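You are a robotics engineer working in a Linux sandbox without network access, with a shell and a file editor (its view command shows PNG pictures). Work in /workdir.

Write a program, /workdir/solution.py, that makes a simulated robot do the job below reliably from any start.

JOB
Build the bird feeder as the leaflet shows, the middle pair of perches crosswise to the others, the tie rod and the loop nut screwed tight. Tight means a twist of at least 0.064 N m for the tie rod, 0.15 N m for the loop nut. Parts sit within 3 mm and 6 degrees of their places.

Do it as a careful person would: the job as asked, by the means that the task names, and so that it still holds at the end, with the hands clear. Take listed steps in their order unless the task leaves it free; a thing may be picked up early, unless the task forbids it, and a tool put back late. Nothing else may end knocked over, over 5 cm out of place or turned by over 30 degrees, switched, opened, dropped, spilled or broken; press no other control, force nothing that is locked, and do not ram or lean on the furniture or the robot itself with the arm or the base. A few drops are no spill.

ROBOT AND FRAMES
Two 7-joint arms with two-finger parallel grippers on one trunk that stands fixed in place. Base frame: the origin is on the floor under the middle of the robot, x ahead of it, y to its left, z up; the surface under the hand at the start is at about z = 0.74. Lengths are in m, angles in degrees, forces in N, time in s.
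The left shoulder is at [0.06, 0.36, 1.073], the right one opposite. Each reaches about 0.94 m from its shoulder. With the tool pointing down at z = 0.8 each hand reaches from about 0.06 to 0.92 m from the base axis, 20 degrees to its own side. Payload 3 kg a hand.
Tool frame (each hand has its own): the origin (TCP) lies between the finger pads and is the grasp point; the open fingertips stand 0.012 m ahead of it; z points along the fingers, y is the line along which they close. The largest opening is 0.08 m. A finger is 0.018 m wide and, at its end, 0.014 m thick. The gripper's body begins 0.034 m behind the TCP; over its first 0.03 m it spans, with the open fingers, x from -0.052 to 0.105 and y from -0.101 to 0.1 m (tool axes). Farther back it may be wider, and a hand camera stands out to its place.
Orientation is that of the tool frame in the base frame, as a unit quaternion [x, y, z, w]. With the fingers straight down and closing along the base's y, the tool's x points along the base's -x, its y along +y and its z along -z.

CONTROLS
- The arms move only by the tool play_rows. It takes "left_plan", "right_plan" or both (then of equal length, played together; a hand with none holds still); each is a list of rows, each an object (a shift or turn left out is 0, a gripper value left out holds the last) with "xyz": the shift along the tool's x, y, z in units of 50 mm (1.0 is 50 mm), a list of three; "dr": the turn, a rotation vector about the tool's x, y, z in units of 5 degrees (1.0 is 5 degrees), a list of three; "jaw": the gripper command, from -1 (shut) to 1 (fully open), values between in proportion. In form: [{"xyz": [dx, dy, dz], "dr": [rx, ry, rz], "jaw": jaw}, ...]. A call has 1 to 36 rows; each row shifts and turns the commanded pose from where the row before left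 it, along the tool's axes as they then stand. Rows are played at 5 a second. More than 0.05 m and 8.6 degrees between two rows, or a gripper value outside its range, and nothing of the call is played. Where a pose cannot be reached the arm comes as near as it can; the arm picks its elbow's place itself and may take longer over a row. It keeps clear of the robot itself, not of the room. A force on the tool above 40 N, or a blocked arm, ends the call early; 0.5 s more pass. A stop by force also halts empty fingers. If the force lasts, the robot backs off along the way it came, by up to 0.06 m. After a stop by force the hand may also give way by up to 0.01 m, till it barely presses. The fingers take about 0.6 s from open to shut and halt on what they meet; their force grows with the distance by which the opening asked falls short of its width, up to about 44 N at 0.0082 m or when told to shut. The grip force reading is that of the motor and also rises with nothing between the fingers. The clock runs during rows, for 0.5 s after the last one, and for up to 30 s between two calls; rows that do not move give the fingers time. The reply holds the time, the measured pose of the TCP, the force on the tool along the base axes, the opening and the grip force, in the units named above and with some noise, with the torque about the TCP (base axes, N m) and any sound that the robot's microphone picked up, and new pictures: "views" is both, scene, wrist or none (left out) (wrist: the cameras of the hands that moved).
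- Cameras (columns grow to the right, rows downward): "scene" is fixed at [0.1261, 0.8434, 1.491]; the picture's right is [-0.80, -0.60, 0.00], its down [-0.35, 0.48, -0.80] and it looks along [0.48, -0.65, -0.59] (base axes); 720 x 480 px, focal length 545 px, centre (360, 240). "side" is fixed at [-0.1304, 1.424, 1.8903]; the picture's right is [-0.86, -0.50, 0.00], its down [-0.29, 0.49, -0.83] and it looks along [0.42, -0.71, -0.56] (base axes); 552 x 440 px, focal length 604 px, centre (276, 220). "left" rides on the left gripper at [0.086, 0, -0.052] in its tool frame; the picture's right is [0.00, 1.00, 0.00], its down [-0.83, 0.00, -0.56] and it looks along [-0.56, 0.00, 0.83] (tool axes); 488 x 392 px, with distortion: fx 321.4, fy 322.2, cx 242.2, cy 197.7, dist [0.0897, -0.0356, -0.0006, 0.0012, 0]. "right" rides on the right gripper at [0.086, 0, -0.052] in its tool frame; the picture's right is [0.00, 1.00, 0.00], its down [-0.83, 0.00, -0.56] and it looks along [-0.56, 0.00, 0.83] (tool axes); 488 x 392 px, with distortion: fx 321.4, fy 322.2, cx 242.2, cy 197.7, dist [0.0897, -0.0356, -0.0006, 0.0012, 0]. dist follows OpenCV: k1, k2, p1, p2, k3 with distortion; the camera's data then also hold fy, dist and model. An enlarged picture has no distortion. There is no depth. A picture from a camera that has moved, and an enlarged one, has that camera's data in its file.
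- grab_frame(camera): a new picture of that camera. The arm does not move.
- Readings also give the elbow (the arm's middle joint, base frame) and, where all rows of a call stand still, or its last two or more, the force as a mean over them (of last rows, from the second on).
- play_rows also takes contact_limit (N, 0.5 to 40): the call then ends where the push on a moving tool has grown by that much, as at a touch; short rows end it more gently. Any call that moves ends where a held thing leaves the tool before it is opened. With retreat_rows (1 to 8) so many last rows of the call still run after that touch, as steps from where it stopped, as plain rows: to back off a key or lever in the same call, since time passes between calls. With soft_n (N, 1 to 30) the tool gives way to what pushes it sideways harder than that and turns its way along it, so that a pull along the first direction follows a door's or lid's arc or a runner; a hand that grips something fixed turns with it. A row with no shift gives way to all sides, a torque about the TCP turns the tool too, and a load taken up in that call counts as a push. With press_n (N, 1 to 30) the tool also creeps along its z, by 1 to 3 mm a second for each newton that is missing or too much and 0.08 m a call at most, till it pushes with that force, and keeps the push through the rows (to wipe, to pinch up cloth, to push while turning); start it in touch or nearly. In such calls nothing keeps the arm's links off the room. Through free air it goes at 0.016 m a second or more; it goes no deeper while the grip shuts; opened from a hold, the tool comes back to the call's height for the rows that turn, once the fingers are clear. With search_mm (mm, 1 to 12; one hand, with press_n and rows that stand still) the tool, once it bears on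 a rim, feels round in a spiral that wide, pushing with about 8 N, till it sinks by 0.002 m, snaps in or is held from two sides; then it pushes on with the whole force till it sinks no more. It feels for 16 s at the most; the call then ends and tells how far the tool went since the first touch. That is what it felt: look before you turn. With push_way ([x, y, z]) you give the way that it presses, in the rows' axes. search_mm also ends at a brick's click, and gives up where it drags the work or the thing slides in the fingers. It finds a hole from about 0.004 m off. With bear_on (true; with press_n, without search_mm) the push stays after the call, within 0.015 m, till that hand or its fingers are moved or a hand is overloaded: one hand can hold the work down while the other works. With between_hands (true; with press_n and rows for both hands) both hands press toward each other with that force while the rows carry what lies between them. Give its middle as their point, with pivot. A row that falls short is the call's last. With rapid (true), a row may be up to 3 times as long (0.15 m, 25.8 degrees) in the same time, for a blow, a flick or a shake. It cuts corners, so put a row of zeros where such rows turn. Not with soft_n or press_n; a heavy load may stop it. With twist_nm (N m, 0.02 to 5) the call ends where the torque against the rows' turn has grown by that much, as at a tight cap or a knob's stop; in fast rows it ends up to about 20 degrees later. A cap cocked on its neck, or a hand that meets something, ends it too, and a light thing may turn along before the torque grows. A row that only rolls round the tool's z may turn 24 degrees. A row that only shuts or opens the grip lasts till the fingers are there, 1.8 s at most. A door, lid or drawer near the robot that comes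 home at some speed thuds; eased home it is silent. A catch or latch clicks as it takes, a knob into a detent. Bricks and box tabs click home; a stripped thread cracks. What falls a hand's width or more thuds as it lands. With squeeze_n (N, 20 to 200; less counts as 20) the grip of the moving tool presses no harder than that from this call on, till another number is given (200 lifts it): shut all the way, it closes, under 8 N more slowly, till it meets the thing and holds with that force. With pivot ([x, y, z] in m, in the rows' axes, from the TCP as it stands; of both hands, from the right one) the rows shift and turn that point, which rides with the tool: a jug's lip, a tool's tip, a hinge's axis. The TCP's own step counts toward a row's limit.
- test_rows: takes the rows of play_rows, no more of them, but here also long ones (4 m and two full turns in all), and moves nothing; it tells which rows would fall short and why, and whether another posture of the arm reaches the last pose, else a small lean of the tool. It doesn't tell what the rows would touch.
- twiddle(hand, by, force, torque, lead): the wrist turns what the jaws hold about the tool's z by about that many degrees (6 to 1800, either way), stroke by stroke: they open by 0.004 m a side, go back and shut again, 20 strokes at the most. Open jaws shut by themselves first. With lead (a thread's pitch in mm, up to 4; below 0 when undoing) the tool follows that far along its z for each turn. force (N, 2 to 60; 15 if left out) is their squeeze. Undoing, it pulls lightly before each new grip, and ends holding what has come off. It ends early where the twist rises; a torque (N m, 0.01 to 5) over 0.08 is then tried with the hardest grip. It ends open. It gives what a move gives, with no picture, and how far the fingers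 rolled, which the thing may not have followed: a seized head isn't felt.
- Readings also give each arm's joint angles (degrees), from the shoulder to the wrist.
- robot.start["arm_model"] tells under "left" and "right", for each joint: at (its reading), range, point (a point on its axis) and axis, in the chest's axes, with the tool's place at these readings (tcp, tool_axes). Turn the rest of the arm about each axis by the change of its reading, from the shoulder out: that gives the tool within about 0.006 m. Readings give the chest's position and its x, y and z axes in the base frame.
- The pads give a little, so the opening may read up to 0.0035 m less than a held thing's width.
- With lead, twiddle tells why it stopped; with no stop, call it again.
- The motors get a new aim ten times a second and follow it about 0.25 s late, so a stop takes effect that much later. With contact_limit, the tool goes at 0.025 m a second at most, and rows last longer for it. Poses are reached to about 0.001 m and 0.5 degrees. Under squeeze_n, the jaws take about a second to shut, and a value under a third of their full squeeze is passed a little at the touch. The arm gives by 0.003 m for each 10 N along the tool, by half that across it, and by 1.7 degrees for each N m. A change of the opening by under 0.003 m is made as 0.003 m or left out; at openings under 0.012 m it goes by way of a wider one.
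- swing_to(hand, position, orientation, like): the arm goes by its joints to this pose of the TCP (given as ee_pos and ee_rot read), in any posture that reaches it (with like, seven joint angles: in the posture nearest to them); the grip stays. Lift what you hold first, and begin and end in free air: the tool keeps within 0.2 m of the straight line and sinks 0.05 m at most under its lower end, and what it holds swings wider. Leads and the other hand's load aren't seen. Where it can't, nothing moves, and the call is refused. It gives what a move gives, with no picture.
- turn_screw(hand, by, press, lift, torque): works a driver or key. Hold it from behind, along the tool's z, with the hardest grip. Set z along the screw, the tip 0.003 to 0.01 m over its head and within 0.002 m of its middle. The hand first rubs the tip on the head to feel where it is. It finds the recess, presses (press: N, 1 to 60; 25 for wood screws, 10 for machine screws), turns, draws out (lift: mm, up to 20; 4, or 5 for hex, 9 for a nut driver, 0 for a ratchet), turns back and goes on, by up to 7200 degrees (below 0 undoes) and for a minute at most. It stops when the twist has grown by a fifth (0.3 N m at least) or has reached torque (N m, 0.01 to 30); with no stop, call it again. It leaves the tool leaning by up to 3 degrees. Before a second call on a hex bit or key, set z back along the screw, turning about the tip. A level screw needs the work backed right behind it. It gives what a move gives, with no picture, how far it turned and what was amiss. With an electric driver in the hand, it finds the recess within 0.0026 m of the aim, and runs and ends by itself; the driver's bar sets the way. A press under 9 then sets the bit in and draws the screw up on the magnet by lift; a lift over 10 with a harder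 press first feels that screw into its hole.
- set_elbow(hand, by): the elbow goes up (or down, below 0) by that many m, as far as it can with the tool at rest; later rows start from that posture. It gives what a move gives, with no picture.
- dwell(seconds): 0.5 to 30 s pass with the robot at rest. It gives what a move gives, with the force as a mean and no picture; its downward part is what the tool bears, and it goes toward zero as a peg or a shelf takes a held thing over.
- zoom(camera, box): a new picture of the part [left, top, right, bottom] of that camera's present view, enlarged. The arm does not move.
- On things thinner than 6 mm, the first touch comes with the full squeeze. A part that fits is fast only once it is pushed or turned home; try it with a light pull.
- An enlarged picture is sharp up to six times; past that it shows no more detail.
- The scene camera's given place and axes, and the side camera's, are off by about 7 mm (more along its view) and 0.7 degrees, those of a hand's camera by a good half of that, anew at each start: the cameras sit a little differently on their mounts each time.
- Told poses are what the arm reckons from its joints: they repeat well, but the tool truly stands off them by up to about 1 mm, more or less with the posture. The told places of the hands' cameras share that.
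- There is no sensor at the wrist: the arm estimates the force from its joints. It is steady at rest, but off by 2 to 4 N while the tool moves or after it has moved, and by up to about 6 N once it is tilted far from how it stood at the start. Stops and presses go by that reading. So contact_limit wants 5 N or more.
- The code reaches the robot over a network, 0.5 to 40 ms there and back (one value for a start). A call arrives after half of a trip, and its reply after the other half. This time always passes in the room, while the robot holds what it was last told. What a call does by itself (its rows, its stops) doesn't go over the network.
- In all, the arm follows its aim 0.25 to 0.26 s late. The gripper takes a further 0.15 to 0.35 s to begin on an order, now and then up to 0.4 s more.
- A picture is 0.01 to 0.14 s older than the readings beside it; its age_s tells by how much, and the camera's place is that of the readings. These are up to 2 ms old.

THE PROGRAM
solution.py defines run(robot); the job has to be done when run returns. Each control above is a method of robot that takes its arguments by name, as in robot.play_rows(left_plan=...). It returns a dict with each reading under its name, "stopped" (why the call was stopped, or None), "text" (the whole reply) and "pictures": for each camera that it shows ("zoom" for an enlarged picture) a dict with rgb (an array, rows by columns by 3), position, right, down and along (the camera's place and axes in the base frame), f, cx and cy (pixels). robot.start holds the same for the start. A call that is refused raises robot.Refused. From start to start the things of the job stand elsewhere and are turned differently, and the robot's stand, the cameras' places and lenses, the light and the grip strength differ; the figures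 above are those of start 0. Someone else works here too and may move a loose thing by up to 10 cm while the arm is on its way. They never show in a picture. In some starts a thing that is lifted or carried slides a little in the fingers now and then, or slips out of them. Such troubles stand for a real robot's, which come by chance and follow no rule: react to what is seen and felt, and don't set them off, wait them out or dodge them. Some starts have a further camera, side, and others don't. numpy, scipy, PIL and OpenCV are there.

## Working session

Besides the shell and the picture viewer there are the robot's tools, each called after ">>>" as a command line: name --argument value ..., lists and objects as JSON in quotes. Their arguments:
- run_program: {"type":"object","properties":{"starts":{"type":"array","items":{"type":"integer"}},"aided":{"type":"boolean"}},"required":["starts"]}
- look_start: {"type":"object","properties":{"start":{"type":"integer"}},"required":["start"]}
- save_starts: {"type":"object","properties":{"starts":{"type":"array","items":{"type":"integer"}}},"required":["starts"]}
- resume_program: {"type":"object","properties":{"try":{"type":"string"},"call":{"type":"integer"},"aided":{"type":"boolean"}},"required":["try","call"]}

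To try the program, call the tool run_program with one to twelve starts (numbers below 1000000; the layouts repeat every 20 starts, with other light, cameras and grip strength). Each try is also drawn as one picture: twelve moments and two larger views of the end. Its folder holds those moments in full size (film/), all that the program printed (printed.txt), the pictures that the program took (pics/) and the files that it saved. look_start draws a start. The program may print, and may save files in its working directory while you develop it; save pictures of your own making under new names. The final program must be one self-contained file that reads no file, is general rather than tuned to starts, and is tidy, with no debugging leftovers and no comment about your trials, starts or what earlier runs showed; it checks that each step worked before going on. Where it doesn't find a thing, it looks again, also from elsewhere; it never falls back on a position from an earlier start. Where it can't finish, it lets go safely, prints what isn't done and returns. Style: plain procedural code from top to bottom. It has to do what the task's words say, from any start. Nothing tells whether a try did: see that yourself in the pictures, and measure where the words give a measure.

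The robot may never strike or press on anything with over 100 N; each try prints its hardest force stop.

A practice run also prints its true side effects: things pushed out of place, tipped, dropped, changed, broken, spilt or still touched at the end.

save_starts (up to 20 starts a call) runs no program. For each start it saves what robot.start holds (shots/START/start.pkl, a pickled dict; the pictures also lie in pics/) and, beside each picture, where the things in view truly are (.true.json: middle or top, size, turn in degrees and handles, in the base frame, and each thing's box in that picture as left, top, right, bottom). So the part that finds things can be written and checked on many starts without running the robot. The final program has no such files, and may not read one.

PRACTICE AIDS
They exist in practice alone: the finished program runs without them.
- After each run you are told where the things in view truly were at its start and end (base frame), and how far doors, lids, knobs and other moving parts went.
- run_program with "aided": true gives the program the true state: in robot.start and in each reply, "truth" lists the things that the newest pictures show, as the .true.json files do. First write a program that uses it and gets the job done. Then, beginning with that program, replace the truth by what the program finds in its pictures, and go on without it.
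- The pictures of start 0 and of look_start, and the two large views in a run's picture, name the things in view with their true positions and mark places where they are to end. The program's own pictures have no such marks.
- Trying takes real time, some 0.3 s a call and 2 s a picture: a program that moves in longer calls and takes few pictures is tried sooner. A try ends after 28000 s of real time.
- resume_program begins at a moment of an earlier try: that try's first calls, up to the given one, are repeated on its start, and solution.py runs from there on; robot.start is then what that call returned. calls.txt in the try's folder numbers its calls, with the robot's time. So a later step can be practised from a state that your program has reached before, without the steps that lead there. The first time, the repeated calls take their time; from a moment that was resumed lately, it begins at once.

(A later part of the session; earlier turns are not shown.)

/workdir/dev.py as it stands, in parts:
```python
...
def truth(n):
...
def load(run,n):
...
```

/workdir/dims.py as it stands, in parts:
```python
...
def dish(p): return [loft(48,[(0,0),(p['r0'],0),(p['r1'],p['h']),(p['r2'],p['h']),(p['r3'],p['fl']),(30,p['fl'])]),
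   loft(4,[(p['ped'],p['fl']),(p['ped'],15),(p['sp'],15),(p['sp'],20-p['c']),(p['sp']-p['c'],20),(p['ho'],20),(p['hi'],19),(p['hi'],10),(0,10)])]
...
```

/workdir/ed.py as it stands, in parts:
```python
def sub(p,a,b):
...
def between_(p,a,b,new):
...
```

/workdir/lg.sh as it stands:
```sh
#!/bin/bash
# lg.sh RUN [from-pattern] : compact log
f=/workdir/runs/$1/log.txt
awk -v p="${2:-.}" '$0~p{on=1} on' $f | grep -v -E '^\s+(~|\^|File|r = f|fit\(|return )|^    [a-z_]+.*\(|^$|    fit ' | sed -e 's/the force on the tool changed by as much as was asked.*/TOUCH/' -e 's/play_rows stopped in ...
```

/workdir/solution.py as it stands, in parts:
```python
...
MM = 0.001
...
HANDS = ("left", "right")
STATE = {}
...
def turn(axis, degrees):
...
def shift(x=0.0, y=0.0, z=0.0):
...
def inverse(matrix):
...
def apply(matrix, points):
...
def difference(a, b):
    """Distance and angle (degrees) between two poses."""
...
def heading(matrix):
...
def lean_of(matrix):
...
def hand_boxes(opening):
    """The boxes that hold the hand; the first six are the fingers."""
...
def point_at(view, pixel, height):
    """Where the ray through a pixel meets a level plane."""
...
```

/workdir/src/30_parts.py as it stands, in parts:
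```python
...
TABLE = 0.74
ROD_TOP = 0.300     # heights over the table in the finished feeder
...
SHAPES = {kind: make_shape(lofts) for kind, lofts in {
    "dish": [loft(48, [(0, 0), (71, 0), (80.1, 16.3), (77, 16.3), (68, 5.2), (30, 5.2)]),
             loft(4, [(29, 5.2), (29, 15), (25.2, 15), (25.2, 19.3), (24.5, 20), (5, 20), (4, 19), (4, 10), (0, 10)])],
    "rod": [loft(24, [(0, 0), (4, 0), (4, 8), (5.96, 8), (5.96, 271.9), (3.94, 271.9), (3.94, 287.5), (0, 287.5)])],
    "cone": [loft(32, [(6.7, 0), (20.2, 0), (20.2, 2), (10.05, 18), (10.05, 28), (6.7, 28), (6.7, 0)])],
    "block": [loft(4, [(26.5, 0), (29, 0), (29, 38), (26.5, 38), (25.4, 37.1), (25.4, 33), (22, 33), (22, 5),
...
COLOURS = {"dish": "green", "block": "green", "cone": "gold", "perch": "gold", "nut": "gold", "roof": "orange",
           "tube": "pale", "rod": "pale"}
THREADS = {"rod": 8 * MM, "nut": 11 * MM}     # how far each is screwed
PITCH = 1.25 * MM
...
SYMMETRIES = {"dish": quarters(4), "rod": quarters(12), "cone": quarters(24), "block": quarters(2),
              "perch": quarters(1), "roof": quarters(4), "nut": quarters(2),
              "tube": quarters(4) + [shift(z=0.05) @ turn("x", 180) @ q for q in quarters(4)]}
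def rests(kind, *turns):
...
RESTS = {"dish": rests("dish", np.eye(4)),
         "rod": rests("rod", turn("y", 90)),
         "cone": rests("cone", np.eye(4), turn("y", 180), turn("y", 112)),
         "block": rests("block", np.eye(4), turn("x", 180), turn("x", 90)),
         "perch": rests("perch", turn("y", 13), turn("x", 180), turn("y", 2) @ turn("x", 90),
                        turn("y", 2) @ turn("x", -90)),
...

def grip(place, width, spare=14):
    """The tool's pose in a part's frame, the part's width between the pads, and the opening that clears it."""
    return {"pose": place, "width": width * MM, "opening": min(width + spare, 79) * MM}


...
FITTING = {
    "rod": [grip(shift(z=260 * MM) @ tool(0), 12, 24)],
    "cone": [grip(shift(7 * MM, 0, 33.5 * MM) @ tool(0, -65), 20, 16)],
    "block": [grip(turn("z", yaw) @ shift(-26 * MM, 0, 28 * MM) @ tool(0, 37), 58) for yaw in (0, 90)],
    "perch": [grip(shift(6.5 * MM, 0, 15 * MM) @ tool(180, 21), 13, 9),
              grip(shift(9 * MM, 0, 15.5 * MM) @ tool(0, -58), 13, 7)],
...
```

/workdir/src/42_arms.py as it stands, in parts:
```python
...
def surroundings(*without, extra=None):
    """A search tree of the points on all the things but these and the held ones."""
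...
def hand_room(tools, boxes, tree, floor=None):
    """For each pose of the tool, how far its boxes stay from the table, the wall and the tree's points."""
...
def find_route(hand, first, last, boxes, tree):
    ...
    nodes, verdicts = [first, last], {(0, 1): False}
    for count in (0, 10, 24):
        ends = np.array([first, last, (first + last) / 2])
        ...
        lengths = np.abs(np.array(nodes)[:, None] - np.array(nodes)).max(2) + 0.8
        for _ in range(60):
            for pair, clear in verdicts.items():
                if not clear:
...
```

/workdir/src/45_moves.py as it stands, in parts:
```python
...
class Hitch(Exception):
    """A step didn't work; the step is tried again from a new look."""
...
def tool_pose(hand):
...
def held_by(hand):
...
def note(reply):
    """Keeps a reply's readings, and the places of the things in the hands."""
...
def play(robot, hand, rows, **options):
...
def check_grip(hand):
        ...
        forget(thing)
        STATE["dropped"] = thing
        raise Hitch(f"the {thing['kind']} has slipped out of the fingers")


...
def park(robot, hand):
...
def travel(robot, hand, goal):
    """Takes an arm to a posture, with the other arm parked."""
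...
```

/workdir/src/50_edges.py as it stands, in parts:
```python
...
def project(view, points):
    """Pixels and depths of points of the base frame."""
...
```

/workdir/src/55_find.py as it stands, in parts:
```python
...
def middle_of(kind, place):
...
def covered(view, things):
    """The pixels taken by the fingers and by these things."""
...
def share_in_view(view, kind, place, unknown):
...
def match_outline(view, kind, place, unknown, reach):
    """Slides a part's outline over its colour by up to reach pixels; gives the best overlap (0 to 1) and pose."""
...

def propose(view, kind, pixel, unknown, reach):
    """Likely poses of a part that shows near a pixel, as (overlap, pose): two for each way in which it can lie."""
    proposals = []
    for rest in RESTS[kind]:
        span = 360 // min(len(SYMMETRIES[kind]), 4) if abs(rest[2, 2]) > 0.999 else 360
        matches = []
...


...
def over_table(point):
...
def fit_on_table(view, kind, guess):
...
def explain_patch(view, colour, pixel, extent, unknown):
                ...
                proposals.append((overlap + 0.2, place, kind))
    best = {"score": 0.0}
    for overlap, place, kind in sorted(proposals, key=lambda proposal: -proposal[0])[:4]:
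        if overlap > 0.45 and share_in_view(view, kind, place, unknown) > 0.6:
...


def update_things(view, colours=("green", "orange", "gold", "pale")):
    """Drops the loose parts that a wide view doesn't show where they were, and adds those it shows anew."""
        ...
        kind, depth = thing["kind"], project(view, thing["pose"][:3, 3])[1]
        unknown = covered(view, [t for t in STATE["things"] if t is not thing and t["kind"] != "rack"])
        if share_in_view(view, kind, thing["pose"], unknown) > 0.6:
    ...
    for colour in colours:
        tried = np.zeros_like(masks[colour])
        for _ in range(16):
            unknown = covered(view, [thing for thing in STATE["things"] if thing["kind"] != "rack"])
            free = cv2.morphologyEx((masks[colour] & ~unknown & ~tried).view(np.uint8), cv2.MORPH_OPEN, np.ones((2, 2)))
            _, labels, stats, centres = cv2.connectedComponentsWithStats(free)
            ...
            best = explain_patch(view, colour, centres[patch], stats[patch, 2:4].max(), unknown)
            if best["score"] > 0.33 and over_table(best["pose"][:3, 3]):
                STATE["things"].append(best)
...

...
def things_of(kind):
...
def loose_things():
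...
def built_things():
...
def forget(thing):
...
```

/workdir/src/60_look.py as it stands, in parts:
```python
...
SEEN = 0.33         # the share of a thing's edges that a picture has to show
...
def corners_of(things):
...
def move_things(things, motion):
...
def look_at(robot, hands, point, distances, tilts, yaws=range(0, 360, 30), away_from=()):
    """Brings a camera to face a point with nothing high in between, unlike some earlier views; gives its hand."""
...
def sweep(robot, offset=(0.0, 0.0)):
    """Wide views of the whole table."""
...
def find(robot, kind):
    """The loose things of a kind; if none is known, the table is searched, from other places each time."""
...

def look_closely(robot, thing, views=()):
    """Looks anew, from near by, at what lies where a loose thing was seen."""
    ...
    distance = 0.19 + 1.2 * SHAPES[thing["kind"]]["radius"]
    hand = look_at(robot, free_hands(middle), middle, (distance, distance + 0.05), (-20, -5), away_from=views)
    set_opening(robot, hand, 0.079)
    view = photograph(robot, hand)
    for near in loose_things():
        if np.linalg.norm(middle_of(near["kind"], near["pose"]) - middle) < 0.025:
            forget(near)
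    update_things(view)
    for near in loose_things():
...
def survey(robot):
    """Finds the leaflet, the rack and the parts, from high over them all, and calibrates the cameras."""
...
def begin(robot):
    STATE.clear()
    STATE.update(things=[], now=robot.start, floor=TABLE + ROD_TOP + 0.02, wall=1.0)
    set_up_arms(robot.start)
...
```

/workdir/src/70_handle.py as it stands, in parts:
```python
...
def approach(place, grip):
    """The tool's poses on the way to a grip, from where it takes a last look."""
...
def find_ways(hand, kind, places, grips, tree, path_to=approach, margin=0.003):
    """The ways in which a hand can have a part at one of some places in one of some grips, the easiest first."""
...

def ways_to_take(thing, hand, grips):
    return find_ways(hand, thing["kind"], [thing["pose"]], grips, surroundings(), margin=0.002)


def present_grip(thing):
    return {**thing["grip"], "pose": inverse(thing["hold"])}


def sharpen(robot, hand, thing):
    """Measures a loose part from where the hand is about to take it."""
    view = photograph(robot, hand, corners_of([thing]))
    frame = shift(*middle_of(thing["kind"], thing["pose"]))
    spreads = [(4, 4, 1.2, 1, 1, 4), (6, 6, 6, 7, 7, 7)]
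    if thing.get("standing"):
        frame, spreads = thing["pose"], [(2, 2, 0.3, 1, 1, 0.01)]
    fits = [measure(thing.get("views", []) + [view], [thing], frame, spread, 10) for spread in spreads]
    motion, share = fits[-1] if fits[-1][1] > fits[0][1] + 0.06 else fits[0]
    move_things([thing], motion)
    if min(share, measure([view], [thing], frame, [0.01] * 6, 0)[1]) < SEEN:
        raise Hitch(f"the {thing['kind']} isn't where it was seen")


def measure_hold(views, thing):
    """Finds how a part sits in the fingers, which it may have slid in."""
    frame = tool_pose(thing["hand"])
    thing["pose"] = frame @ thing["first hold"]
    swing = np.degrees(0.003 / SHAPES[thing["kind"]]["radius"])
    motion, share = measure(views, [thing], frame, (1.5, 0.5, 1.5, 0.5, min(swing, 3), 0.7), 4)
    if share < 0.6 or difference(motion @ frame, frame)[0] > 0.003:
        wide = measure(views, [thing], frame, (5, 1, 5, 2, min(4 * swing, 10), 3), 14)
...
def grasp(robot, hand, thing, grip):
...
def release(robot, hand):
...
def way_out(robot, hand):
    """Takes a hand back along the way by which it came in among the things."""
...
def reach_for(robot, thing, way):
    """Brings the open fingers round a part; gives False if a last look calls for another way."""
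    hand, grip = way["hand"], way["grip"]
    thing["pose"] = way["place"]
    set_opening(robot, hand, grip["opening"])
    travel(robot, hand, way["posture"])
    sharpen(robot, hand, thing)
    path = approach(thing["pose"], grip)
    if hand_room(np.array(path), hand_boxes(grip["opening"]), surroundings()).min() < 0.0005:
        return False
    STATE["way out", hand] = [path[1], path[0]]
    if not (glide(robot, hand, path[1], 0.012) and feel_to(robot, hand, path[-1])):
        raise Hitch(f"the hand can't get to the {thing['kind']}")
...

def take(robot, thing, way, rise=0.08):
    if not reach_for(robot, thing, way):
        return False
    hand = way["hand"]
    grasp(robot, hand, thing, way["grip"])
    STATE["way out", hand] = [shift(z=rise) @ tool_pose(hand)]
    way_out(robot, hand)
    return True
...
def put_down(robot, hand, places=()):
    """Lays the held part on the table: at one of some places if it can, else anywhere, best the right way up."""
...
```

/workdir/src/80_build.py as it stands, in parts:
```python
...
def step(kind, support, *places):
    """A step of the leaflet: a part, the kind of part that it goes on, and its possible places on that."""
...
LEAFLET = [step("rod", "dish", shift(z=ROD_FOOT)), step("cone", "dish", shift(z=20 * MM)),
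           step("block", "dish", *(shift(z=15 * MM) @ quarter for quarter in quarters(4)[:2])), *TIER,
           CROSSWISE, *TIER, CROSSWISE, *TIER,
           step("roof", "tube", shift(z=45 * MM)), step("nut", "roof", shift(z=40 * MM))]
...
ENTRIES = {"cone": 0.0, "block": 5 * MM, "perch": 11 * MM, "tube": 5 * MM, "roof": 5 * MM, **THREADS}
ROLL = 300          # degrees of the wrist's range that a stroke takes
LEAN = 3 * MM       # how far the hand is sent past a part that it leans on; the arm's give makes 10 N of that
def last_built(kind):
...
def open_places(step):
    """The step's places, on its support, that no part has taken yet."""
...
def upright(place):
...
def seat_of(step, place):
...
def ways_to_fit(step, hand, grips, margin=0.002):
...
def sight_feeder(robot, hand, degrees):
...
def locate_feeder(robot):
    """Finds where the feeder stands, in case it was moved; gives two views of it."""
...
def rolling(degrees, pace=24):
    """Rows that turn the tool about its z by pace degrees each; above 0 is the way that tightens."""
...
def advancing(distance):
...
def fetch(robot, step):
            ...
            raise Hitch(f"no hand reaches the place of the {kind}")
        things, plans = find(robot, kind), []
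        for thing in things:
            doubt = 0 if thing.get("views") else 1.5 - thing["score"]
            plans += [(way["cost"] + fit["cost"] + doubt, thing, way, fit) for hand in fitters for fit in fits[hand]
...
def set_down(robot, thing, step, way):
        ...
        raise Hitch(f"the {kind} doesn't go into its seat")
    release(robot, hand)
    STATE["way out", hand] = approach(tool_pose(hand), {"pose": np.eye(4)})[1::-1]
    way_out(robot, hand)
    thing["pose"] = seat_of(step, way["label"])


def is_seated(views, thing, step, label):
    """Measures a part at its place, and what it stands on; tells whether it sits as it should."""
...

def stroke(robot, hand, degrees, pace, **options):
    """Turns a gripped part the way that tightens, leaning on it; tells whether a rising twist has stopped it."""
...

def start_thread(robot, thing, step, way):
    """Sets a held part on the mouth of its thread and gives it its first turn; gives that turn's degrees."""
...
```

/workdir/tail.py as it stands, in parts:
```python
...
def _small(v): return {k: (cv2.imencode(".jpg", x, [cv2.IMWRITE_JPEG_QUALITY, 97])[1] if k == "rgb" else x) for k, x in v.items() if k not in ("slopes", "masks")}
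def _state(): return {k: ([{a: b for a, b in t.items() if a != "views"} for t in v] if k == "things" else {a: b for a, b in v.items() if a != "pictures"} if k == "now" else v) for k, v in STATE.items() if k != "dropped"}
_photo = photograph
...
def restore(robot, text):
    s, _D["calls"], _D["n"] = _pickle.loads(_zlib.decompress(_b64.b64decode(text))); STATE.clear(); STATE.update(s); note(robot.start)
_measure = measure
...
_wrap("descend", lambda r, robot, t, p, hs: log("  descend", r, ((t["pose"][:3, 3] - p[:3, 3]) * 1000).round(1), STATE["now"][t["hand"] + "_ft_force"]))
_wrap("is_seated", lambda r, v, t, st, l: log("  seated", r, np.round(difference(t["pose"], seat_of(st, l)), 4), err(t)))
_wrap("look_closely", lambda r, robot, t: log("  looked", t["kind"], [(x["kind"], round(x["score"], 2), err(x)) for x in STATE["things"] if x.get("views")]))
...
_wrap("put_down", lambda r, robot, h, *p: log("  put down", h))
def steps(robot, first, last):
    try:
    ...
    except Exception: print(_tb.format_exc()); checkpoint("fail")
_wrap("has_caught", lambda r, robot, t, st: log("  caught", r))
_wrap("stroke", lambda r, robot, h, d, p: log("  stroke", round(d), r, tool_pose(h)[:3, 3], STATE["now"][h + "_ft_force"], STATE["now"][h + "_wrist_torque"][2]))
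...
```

View /workdir/v/a.png

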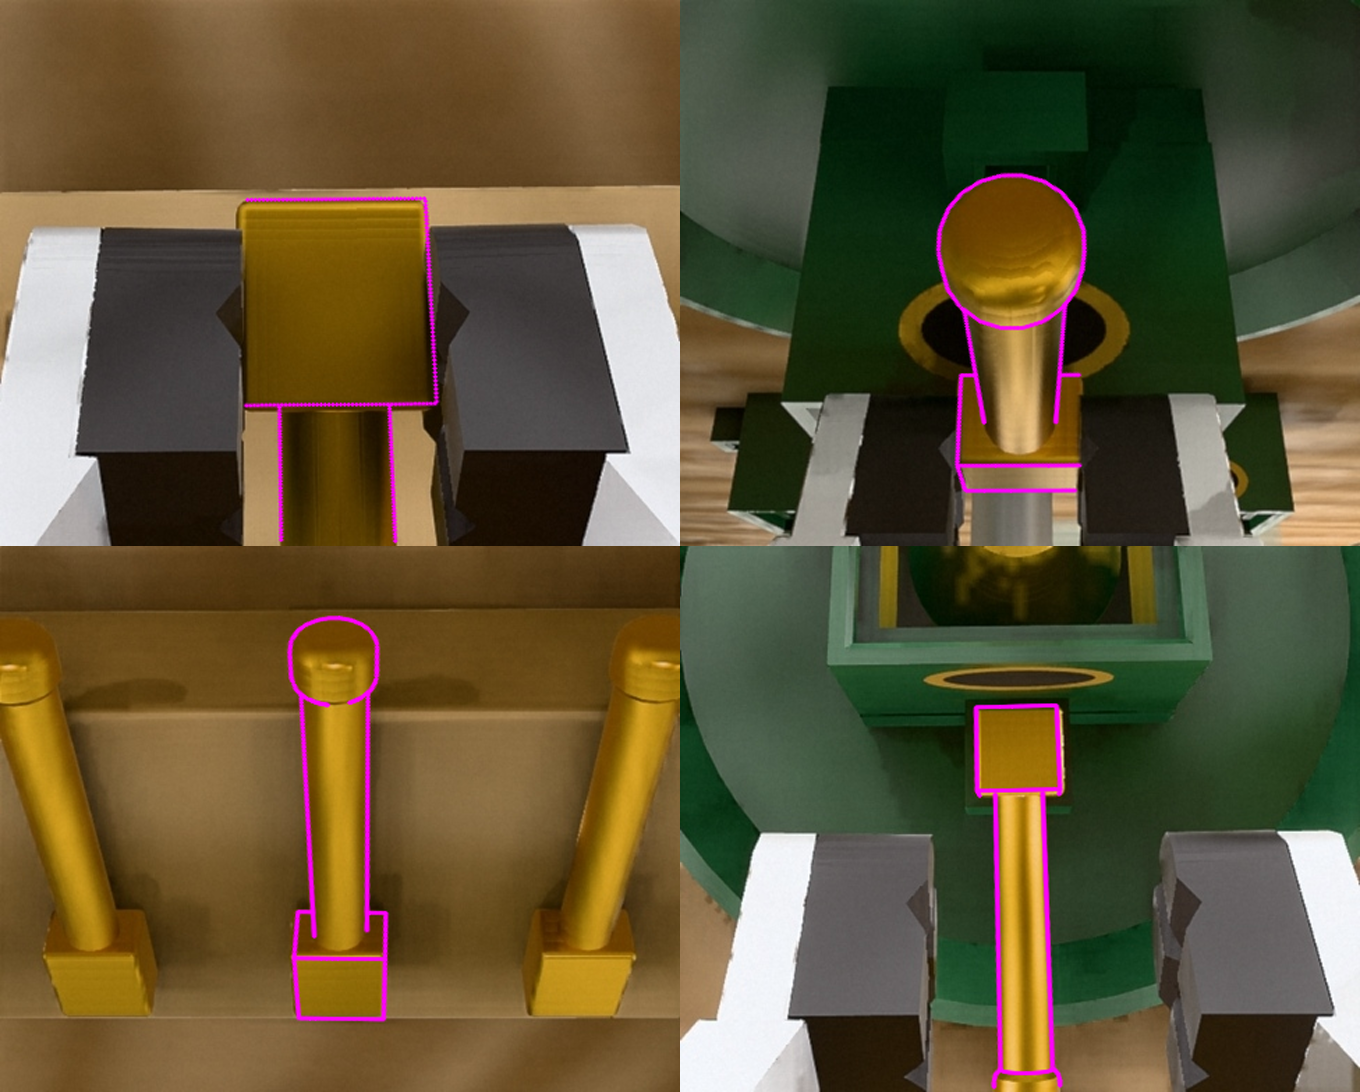

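```bash
cd /workdir && python3 - <<'E'
from dev import *
for t in truth(10):
    if t['name'] in('perch','tie rod'): print(t['centre'],t['yaw'],t['tilt'])
ims=[]
for n in (5,6):
    v=load('015_start10',n); p=project(v,np.array([.73,-.19,.76]))[0].astype(int); print(p,v['size'])
    im=cv2.getRectSubPix(v['rgb'][:,:,::-1].copy(),(230,200),tuple(p.astype(float))); ims.append(cv2.resize(im,None,fx=3,fy=3,interpolation=cv2.INTER_CUBIC))
cv2.imwrite('v/a.png',np.hstack(ims))
E
```

```text
[0.624, -0.005, 0.746] 156.0 13
[0.707, -0.125, 0.761] -177.0 2
[0.745, -0.164, 0.757] -141.0 15
[0.703, -0.218, 0.761] -164.0 2
[0.713, -0.252, 0.761] -164.0 2
[0.723, -0.287, 0.761] -164.0 2
[0.758, -0.325, 0.888] -74.0 0
[194 202] [488 392]
[397 230] [488 392]
```

View /workdir/v/a.png

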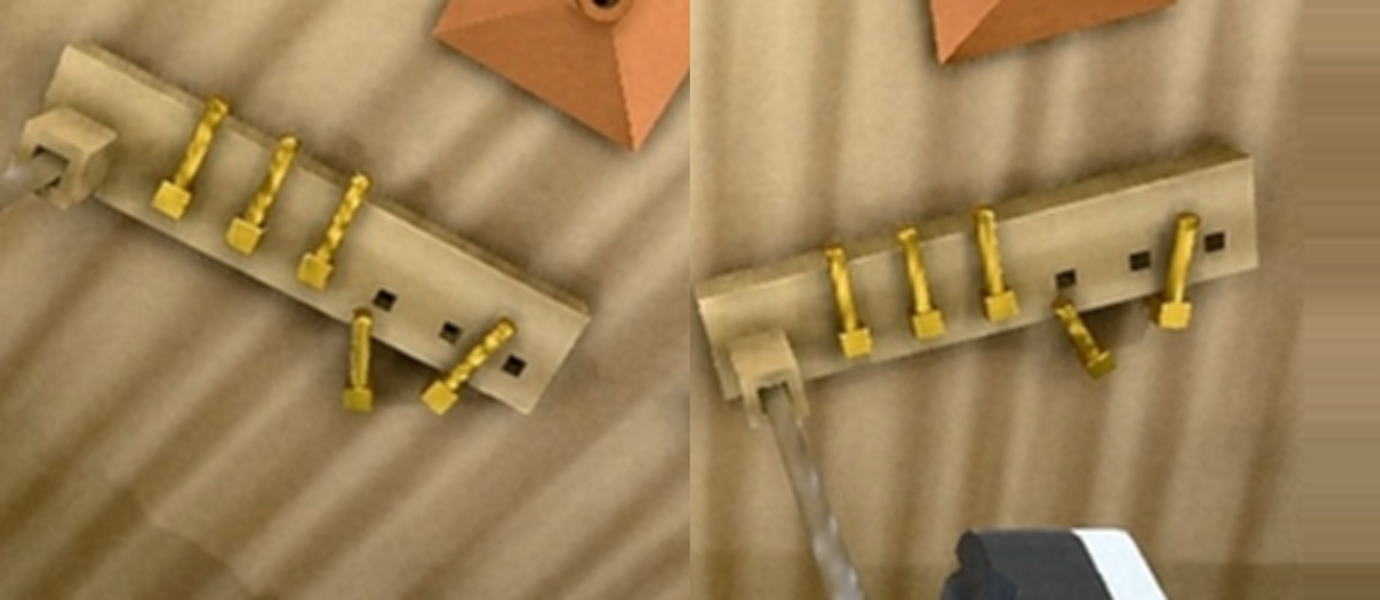

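```bash
cd /workdir && cat > /tmp/p3.py <<'E'
import sys; sys.path.insert(0,'/workdir')
from ed import *
# ---- finding
sub('55_find.py','''def propose(view, kind, pixel, unknown, reach):
    """Likely poses of a part that shows near a pixel, as (overlap, pose): two for each way in which it can lie."""
    proposals = []
    for rest in RESTS[kind]:
''','''def over_rack(points, margin):
    """Which points lie over the rack's base, widened by a margin."""
    middles = [apply(inverse(rack["pose"]), points)[..., :2] - (0.113, 0.01) for rack in things_of("rack")]
    return np.any([np.all(np.abs(middle) < np.add((0.135, 0.03), margin), -1) for middle in middles], 0)


def rests_at(kind, point):
    """The ways in which a part can lie near a point: on the table, in the dish, on the rack or against it."""
    if any(np.linalg.norm(dish["pose"][:2, 3] - point[:2]) < 0.07 for dish in built_things()[:1]) and kind != "dish":
        return [shift(z=5.2 * MM) @ rest for rest in RESTS[kind]] + ASKEW.get(kind, [])
    if over_rack(point, 0.035):
        return RESTS[kind] + [shift(z=22 * MM) @ rest for rest in RESTS[kind]] + ASKEW.get(kind, [])
    return RESTS[kind]


def is_possible(kind, place):
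    """Whether a part at a pose lies on the table and not inside the rack."""
    cloud = apply(place, SHAPES[kind]["cloud"])
    return over_table(place[:3, 3]) and np.mean(over_rack(cloud, -0.002) & (cloud[:, 2] < TABLE + 0.019)) < 0.25


def propose(view, kind, pixel, unknown, reach):
    """Likely poses of a part that shows near a pixel, as (overlap, pose): two for each way in which it can lie."""
    proposals = []
    for rest in rests_at(kind, point_at(view, pixel, TABLE + 0.015)):
''')
sub('55_find.py','''span = 360 // min(len(SYMMETRIES[kind]), 4) if abs(rest[2, 2]) > 0.999 else 360''','''span = 360 // min(len(SYMMETRIES[kind]), 4) if abs(rest[2, 2]) > 0.999 else 360''')
between_('55_find.py','''    best = {"score": 0.0}
    for overlap, place, kind in sorted(''','def update_things','''    proposals = sorted((proposal for proposal in proposals if proposal[0] > 0.45 and is_possible(*proposal[:0:-1])),
                       key=lambda proposal: -proposal[0])
    best = {"score": 0.0}
    for overlap, place, kind in proposals[:6]:
        if share_in_view(view, kind, place, unknown) > 0.6:
            place, share = fit_on_table(view, kind, place)
            score = share * (overlap + match_outline(view, kind, place, unknown, 1)[0]) / 2
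            if score > best["score"]:
                best = {"kind": kind, "pose": place, "score": score,
                        "rivals": [rival for _, rival, name in proposals if name == kind][:10]}
    return best


''')
sub('55_find.py','''if best["score"] > 0.33 and over_table(best["pose"][:3, 3]):''','''if best["score"] > 0.33:''')
sub('55_find.py','for dish in built_things()[:1]) and kind != "dish":','for dish in things_of("dish") if dish.get("built")):')
sub('30_parts.py','''

def grip(place''','''# A perch's bar may also lie on an edge, of the rack or the dish.
ASKEW = {"perch": [shift(z=TABLE + 22 * MM) @ turn("y", 2), *rests("perch", turn("y", -15))]}


def grip(place''')
sub('55_find.py','''        tried = np.zeros_like(masks[colour])
        for _ in range(16):
            unknown = covered(view, [thing for thing in STATE["things"] if thing["kind"] != "rack"])
''','''        tried = np.zeros_like(masks[colour])
        for _ in range(16):
            unknown = covered(view, screening(colour))
''')
sub('55_find.py','''unknown = covered(view, [t for t in STATE["things"] if t is not thing and t["kind"] != "rack"])''','''unknown = covered(view, [t for t in screening(COLOURS[kind]) if t is not thing])''')
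sub('55_find.py','''def update_things(''','''def screening(colour):
    """The things that a part of a colour can't be seen against."""
    return [t for t in STATE["things"] if t["kind"] != "rack" and (t["kind"] != "dish" or colour in ("green", "pale"))]


def update_things(''')
# ---- routes
sub('42_arms.py','for count in (0, 10, 24):','for count in (0, 10, 20, 30, 40, 40):')
sub('42_arms.py','for _ in range(60):\n            for pair','for _ in range(60 + 4 * count):\n            for pair')
# ---- looking
sub('60_look.py','''    for near in loose_things():
        if np.linalg.norm(middle_of(near["kind"], near["pose"]) - middle) < 0.06:
            near["views"] = [view]
''','''    nearby = [near for near in loose_things() if np.linalg.norm(middle_of(near["kind"], near["pose"]) - middle) < 0.06]
    for near in nearby:
        near["views"] = [view]
    if not any(near["kind"] == thing["kind"] for near in nearby):
        update_things(photograph(robot, look_at(robot, [hand], middle, (0.42, 0.48), (-25, -10), away_from=[view])))
''')
sub('60_look.py','def look_closely(robot, thing, views=()):','def look_closely(robot, thing):')
sub('60_look.py','''(distance, distance + 0.05), (-20, -5), away_from=views)''','''(distance, distance + 0.05), (-20, -5),
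                   away_from=STATE["misleading"][-2:])''')
sub('60_look.py','STATE.update(things=[], now=robot.start,','STATE.update(things=[], misleading=[], troubles=[], now=robot.start,')
# ---- handling
between_('70_handle.py','def sharpen(','def measure_hold','''def sharpen(robot, hand, thing):
    """Measures a loose part from where the hand is about to take it; it may turn out to lie another way."""
    view = photograph(robot, hand, corners_of([thing]))
    views, seen, fits = thing.get("views", []) + [view], thing["pose"], []
    tries = [(seen, (4, 4, 1.2, 1, 1, 4), 0.0), (seen, (6, 6, 6, 7, 7, 7), 0.06)]
    tries += [(rival, (5, 5, 3, 3, 3, 7), 0.08) for rival in thing.pop("rivals", [])]
    for guess, spread, doubt in [(seen, (2, 2, 0.3, 1, 1, 0.01), 0.0)] if thing.get("standing") else tries:
        thing["pose"] = guess
        frame = guess if thing.get("standing") else shift(*middle_of(thing["kind"], guess))
        motion, share = measure(views, [thing], frame, spread, 10)
        fits.append((share - doubt, motion @ guess))
        if max(fit[0] for fit in fits) > 0.7:
            break
    share, thing["pose"] = max(fits, key=lambda fit: fit[0])
    if min(share, measure([view], [thing], thing["pose"], [0.01] * 6, 0)[1]) < SEEN:
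        STATE["misleading"] += thing.get("views", [])
        raise Hitch(f"the {thing['kind']} isn't where it was seen")
    thing["views"] = views[:2]


''')
sub('70_handle.py','''    path = approach(thing["pose"], grip)
    if hand_room(np.array(path), hand_boxes(grip["opening"]), surroundings()).min() < 0.0005:
        return False
''','''    path = approach(thing["pose"], grip)
    distance, angle = difference(path[0], tool_pose(hand))
    if distance > 0.02 or angle > 12 or hand_room(np.array(path), hand_boxes(grip["opening"]), surroundings()).min() < 0.0005:
        return False
''')
sub('70_handle.py','''def ways_to_take(thing, hand, grips):
    return find_ways(hand, thing["kind"], [thing["pose"]], grips, surroundings(), margin=0.002)
''','''def ways_to_take(thing, hand, grips):
    """The ways to take a part where it lies; those like one that has failed there count as harder."""
    ways = find_ways(hand, thing["kind"], [thing["pose"]], grips, surroundings(), margin=0.002)
    for way in ways:
        apart = [difference(way["place"] @ way["grip"]["pose"], place) for name, place in STATE["troubles"] if name == hand]
        way["cost"] += sum(distance < 0.015 and angle < 20 for distance, angle in apart)
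    return sorted(ways, key=cost_of)
''')
sub('70_handle.py','''    thing["pose"] = way["place"]
    set_opening''','''    thing["pose"] = way["place"]
    STATE["troubles"].append((hand, way["place"] @ grip["pose"]))
    set_opening''')
sub('70_handle.py','''def take(robot, thing, way, rise=0.08):
    if not reach_for(robot, thing, way):
        return False
    hand = way["hand"]
    grasp(robot, hand, thing, way["grip"])
    STATE["way out", hand] = [shift(z=rise) @ tool_pose(hand)]
''','''def take(robot, thing, way):
    """Picks a part up, and off the tie rod if it is on that; gives False if a last look calls for another way."""
    if not reach_for(robot, thing, way):
        return False
    hand = way["hand"]
    grasp(robot, hand, thing, way["grip"])
    STATE["troubles"].pop()
    rise = TABLE + ROD_TOP + 0.025 - thing["pose"][2, 3] if thing.pop("on rod", False) else 0.08
    STATE["way out", hand] = [shift(z=rise) @ tool_pose(hand)]
''')
sub('45_moves.py','''        STATE["dropped"] = thing
''','''        STATE["astray"] = True
''')
# ---- building
sub('80_build.py','''        things, plans = find(robot, kind), []
''','''        things, plans = find(robot, kind), []
        things = [thing for thing in things if thing.get("misplaced")] or things
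''')
sub('80_build.py','''    release(robot, hand)
    STATE["way out", hand] = approach(tool_pose(hand), {"pose": np.eye(4)})[1::-1]
''','''    release(robot, hand)
    STATE["astray"] = True
    STATE["way out", hand] = approach(tool_pose(hand), {"pose": np.eye(4)})[1::-1]
''')
between_('80_build.py','def start_thread(','',open('/tmp/tailpart.py').read())
E
cat > /tmp/tailpart.py <<'E'
def start_thread(robot, thing, step, way):
    """Sets a held part on the mouth of its thread, gives it its first turn and lets go."""
    hand, kind = thing["hand"], thing["kind"]
    place, entry = seat_of(step, way["seat"]), THREADS[kind] / MM
    for _ in range(4):
        if kind == "nut":
            place[:2, 3] = thread_on(robot, thing, place)[:2, 3]
        else:
            line_up(robot, thing, place, (entry + 12) * MM)
            place = sight_seat(robot, thing, step, way["seat"])
        descend(robot, thing, place, entry + np.array([9, 6, 4, 2, 0.5, -1.5, -3.5, -5.5, -7.5, -10]))
        degrees = room_to_roll(hand)
        stroke(robot, hand, degrees, 12)
        if has_caught(robot, thing, step):
            thing["to turn"] = THREADS[kind] / PITCH * 360 - degrees
            release(robot, hand)
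            STATE["way out", hand] = [shift(z=0.075) @ tool_pose(hand)]
            return
        play(robot, hand, advancing(-0.015) + rolling(-degrees))
    raise Hitch(f"the {kind}'s thread doesn't catch")


def screw_rod(robot, hand, rod):
    """Runs the tie rod down in long strokes, and tightens it; tells whether the twist showed it tight."""
    while rod["to turn"] > 1.5 * ROLL:
        play(robot, hand, rolling(room_to_roll(hand) - ROLL))
        grasp(robot, hand, rod, rod["grip"])
        stroke(robot, hand, ROLL, 20)
        release(robot, hand)
        rod["to turn"] -= ROLL
    reply = note(robot.twiddle(hand=hand, by=rod["to turn"] + 400, force=15, torque=0.1, lead=PITCH / MM))
    rod["to turn"] = 0
    play(robot, hand, rolling(min(0, room_to_roll(hand) - 40)))
    grasp(robot, hand, rod, rod["grip"])
    stopped = stroke(robot, hand, 24, 3, twist_nm=0.18)
    release(robot, hand)
    return stopped or "torque asked" in reply["text"]


def screw_nut(robot, hand, nut):
    """Runs the loop nut down in half turns till the twist rises; tells whether it did."""
    tight = False
    while not tight and nut["to turn"] > -900:
        play(robot, hand, rolling(-180 * (room_to_roll(hand) < 140)))
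        grasp(robot, hand, nut, nut["grip"])
        degrees = min(room_to_roll(hand), 200)
        tight = stroke(robot, hand, degrees, 12, twist_nm=0.25)
        release(robot, hand)
        nut["to turn"] -= degrees
    nut["to turn"] = 0
    return tight


def bring(robot, step):
    """Fetches a step's part, unless a hand has it, and brings it over its place; gives the part and its way."""
    kind = step["kind"]
    hand = next(filter(held_by, HANDS), None) or fetch(robot, step)
    thing = held_by(hand)
    measure_hold([photograph(robot, hand, corners_of([thing]))], thing)
    ways = ways_to_fit(step, hand, [present_grip(thing)], 0.0005)
    if not ways:
        put_down(robot, hand)
        raise Hitch(f"the {kind} can't be fitted as it was held")
    way = with_most_roll(ways) if kind in THREADS else ways[0]
    travel(robot, hand, way["posture"])
    STATE["way out", hand] = [tool_pose(hand)]
    return thing, way


def screw_part(robot, step):
    """Starts a step's part in its thread, unless it stands there already, and screws it tight."""
    kind = step["kind"]
    thing = next((thing for thing in things_of(kind) if "to turn" in thing), None)
    if thing:
        ways = [way for hand in HANDS for way in ways_to_take(thing, hand, FITTING[kind])]
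        if not ways or not reach_for(robot, thing, way := with_most_roll(ways)):
            raise Hitch(f"no hand gets at the {kind} to tighten it")
        thing["grip"] = way["grip"]
    else:
        thing, way = bring(robot, step)
        start_thread(robot, thing, step, way)
    tight = (screw_rod if kind == "rod" else screw_nut)(robot, way["hand"], thing)
    way_out(robot, way["hand"])
    sight_feeder(robot, way["hand"], 48)
    if not tight:
        raise Hitch(f"the {kind} doesn't get tight")
    seat = seat_of(step, step["places"][0])
    thing["pose"] = shift(*seat[:3, 3]) @ turn("z", heading(thing["pose"]))
    if not is_seated([photograph(robot, way["hand"], corners_of([thing]))], thing, step):
        raise Hitch(f"the {kind} doesn't sit right")
    return thing


def set_part(robot, step):
    """Sets a step's part in its seat."""
    thing, way = bring(robot, step)
    if step["kind"] != "perch":
        thread_on(robot, thing, way["place"])
    set_down(robot, thing, step, way)
    if not is_seated([photograph(robot, way["hand"], corners_of([thing]))], thing, step):
        forget(thing)
        raise Hitch(f"the {step['kind']} doesn't sit right")
    return thing


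# ---------------------------------------------------------------- putting things right after a hitch

def part_at_place(views, step):
    """The part that some views show in or near one of a step's open places, if they show one."""
    kind, best = step["kind"], {"score": 0.5}
    span = {"block": 180, "tube": 90, "roof": 90, "nut": 180}.get(kind, 1)
    for label in open_places(step)[:2 if kind == "perch" else 1]:
        for yaw in range(0, span, 15):
            for height in {0.0, ENTRIES[kind] / 2, ENTRIES[kind]}:
                thing = {"kind": kind, "pose": seat_of(step, label) @ shift(z=height) @ turn("z", yaw)}
                spread = (1, 1, 2, 0.5, 0.5, 5) if kind in THREADS else (4, 4, 2, 5, 5, 6)
                motion, share = measure(views, [thing], thing["pose"], spread, 10)
                if share - height > best["score"]:
                    best = {"kind": kind, "pose": motion @ thing["pose"], "score": share - height, "views": views}
    return best if "pose" in best else None


def recover(robot, step):
    """Backs the hands out and looks at everything anew; gives the step's part if that turns out to be in place."""
    for hand in HANDS:
        if "to turn" in (held_by(hand) or ()):
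            release(robot, hand)
        way_out(robot, hand)
    for thing in STATE["things"]:
        thing["views"] = []
    for thing in things_of(step["kind"]):
        if "to turn" in thing or thing.get("misplaced") and not thing.get("hand"):
            forget(thing)
            STATE["astray"] = True
    views = locate_feeder(robot)
    if not STATE["astray"]:
        return None
    thing = part_at_place(views, step)
    if thing is None:
        for view in views + sweep(robot):
            update_things(view)
    elif step["kind"] in THREADS:
        left = thing["pose"][2, 3] - seat_of(step, step["places"][0])[2, 3]
        STATE["things"].append({**thing, "to turn": max(left / PITCH * 360, 0), "standing": True})
    else:
        STATE["things"].append(thing)
        if is_seated(views, thing, step):
            return thing
        thing.update({"misplaced": True, "on rod": step["kind"] != "perch"})
    STATE["astray"] = False
    return None


def carry_out(robot, step):
    """Does a step of the leaflet, trying again after each hitch."""
    for thing in STATE["things"]:
        thing["views"] = []
    for attempt in range(ATTEMPTS):
        try:
            thing = recover(robot, step) if attempt else None
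            thing = thing or (screw_part if step["kind"] in THREADS else set_part)(robot, step)
        except Hitch as hitch:
            print(f"Fitting the {step['kind']}: {hitch}.")
        else:
            STATE["things"].append({"kind": thing["kind"], "pose": upright(thing["pose"]), "built": True})
            forget(thing)
            STATE["astray"] = False
            return
    raise Hitch(f"the {step['kind']} can't be fitted")


def let_go(robot):
    """Leaves the hands empty and clear."""
    for hand in HANDS:
        try:
            if "to turn" in (held_by(hand) or ()):
                release(robot, hand)
            way_out(robot, hand)
            if held_by(hand):
                put_down(robot, hand)
            park(robot, hand)
        except Hitch as hitch:
            print(f"The {hand} hand stays where it is: {hitch}.")


def run(robot):
    begin(robot)
    steps = list(LEAFLET)
    try:
        survey(robot)
        while steps:
            carry_out(robot, steps[0])
            steps.pop(0)
        print("The feeder is built.")
    except Hitch as hitch:
        print(f"Stopped, as {hitch}. Not fitted: {', '.join(step['kind'] for step in steps)}.")
    let_go(robot)
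E
python3 /tmp/p3.py && python3 - <<'E'
import sys; sys.path.insert(0,'/workdir')
from ed import *
between_('80_build.py','def is_seated(','def stroke(','''def is_seated(views, thing, step):
    """Measures a part at its place, and what it stands on; tells whether it sits as it should."""
    kind, support = thing["kind"], last_built(step["support"])
    motion, share = measure(views, [support], support["pose"], (1, 1, 1, 2, 2, 1), 4)
    if share > 0.45 and difference(motion @ support["pose"], support["pose"])[1] > 3.5:
        raise Hitch(f"the {support['kind']} under the {kind} sits askew")
    motion, share = measure(views, [thing], thing["pose"], (1.5, 1.5, 3, 3, 3, 0.01 if kind in ("rod", "cone") else 3), 7)
    move_things([thing], motion)
    errors = [difference(thing["pose"], seat_of(step, label) @ way) for label in open_places(step) for way in SYMMETRIES[kind]]
    if kind in ("rod", "cone", "nut"):
        errors = [(distance, lean_of(thing["pose"])) for distance, _ in errors]
    return share > SEEN and any(distance < 0.0025 and angle < (6.5 if kind == "perch" else 4) for distance, angle in errors)


''')
sub('80_build.py','ROLL = 300 ','ATTEMPTS = 7\nROLL = 300 ')
sub('60_look.py','STATE.update(things=[], misleading=[], troubles=[], now=robot.start, floor=','STATE.update(things=[], misleading=[], troubles=[], astray=False, now=robot.start, floor=')
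s=open('/workdir/tail.py').read()
i=s.index('_wrap("is_seated"'); j=s.index('\n',i)
s=s[:i]+'_wrap("is_seated", lambda r, v, t, st: log("  seated", r, err(t)))'+s[j:]
i=s.index('def steps('); j=s.index('_wrap("has_caught"')
s=s[:i]+'''_carry = carry_out
def carry_out(robot, step):
    n = len(built_things()) - 1
    checkpoint(f"s{n}"); log("STEP", n, step["kind"]); _carry(robot, step)
_recover = recover
def recover(robot, step):
    _D["rec"] = _D.get("rec", 0) + 1; checkpoint(f"h{_D['rec']}"); return _recover(robot, step)
def steps(robot, first, last, hitch=False):
    try:
        if hitch: recover(robot, LEAFLET[first])
        for n in range(first, last): carry_out(robot, LEAFLET[n])
        checkpoint(f"s{last}")
    except Exception: print(_tb.format_exc()); checkpoint("fail")
_run = run
def run(robot):
    try: _run(_Robot(robot)); checkpoint("end")
    except Exception: print(_tb.format_exc()); checkpoint("fail")
'''+s[j:]
s=s.replace('if k != "dropped"}','if k != "misleading"}').replace('STATE.update(s); note(robot.start)','STATE.update({"misleading": [], "troubles": [], "astray": False, **s}); note(robot.start)')
s+='''_wrap("part_at_place", lambda r, v, st: log("  at place", r and (round(r["score"], 2), err(r))))
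_wrap("hand_over", lambda r, robot, g, gs: log("  handed over from", g))
'''
open('/workdir/tail.py','w').write(s)
E
sed -i 's/STATE.clear(); STATE.update(d\[.state.\])/STATE.clear(); STATE.update({"misleading":[],"troubles":[],**d["state"]})/' dev.py; ./build.sh tail.py; python3 -m pyflakes solution.py 2>/dev/null | head
```

```text
2171 solution.py
```

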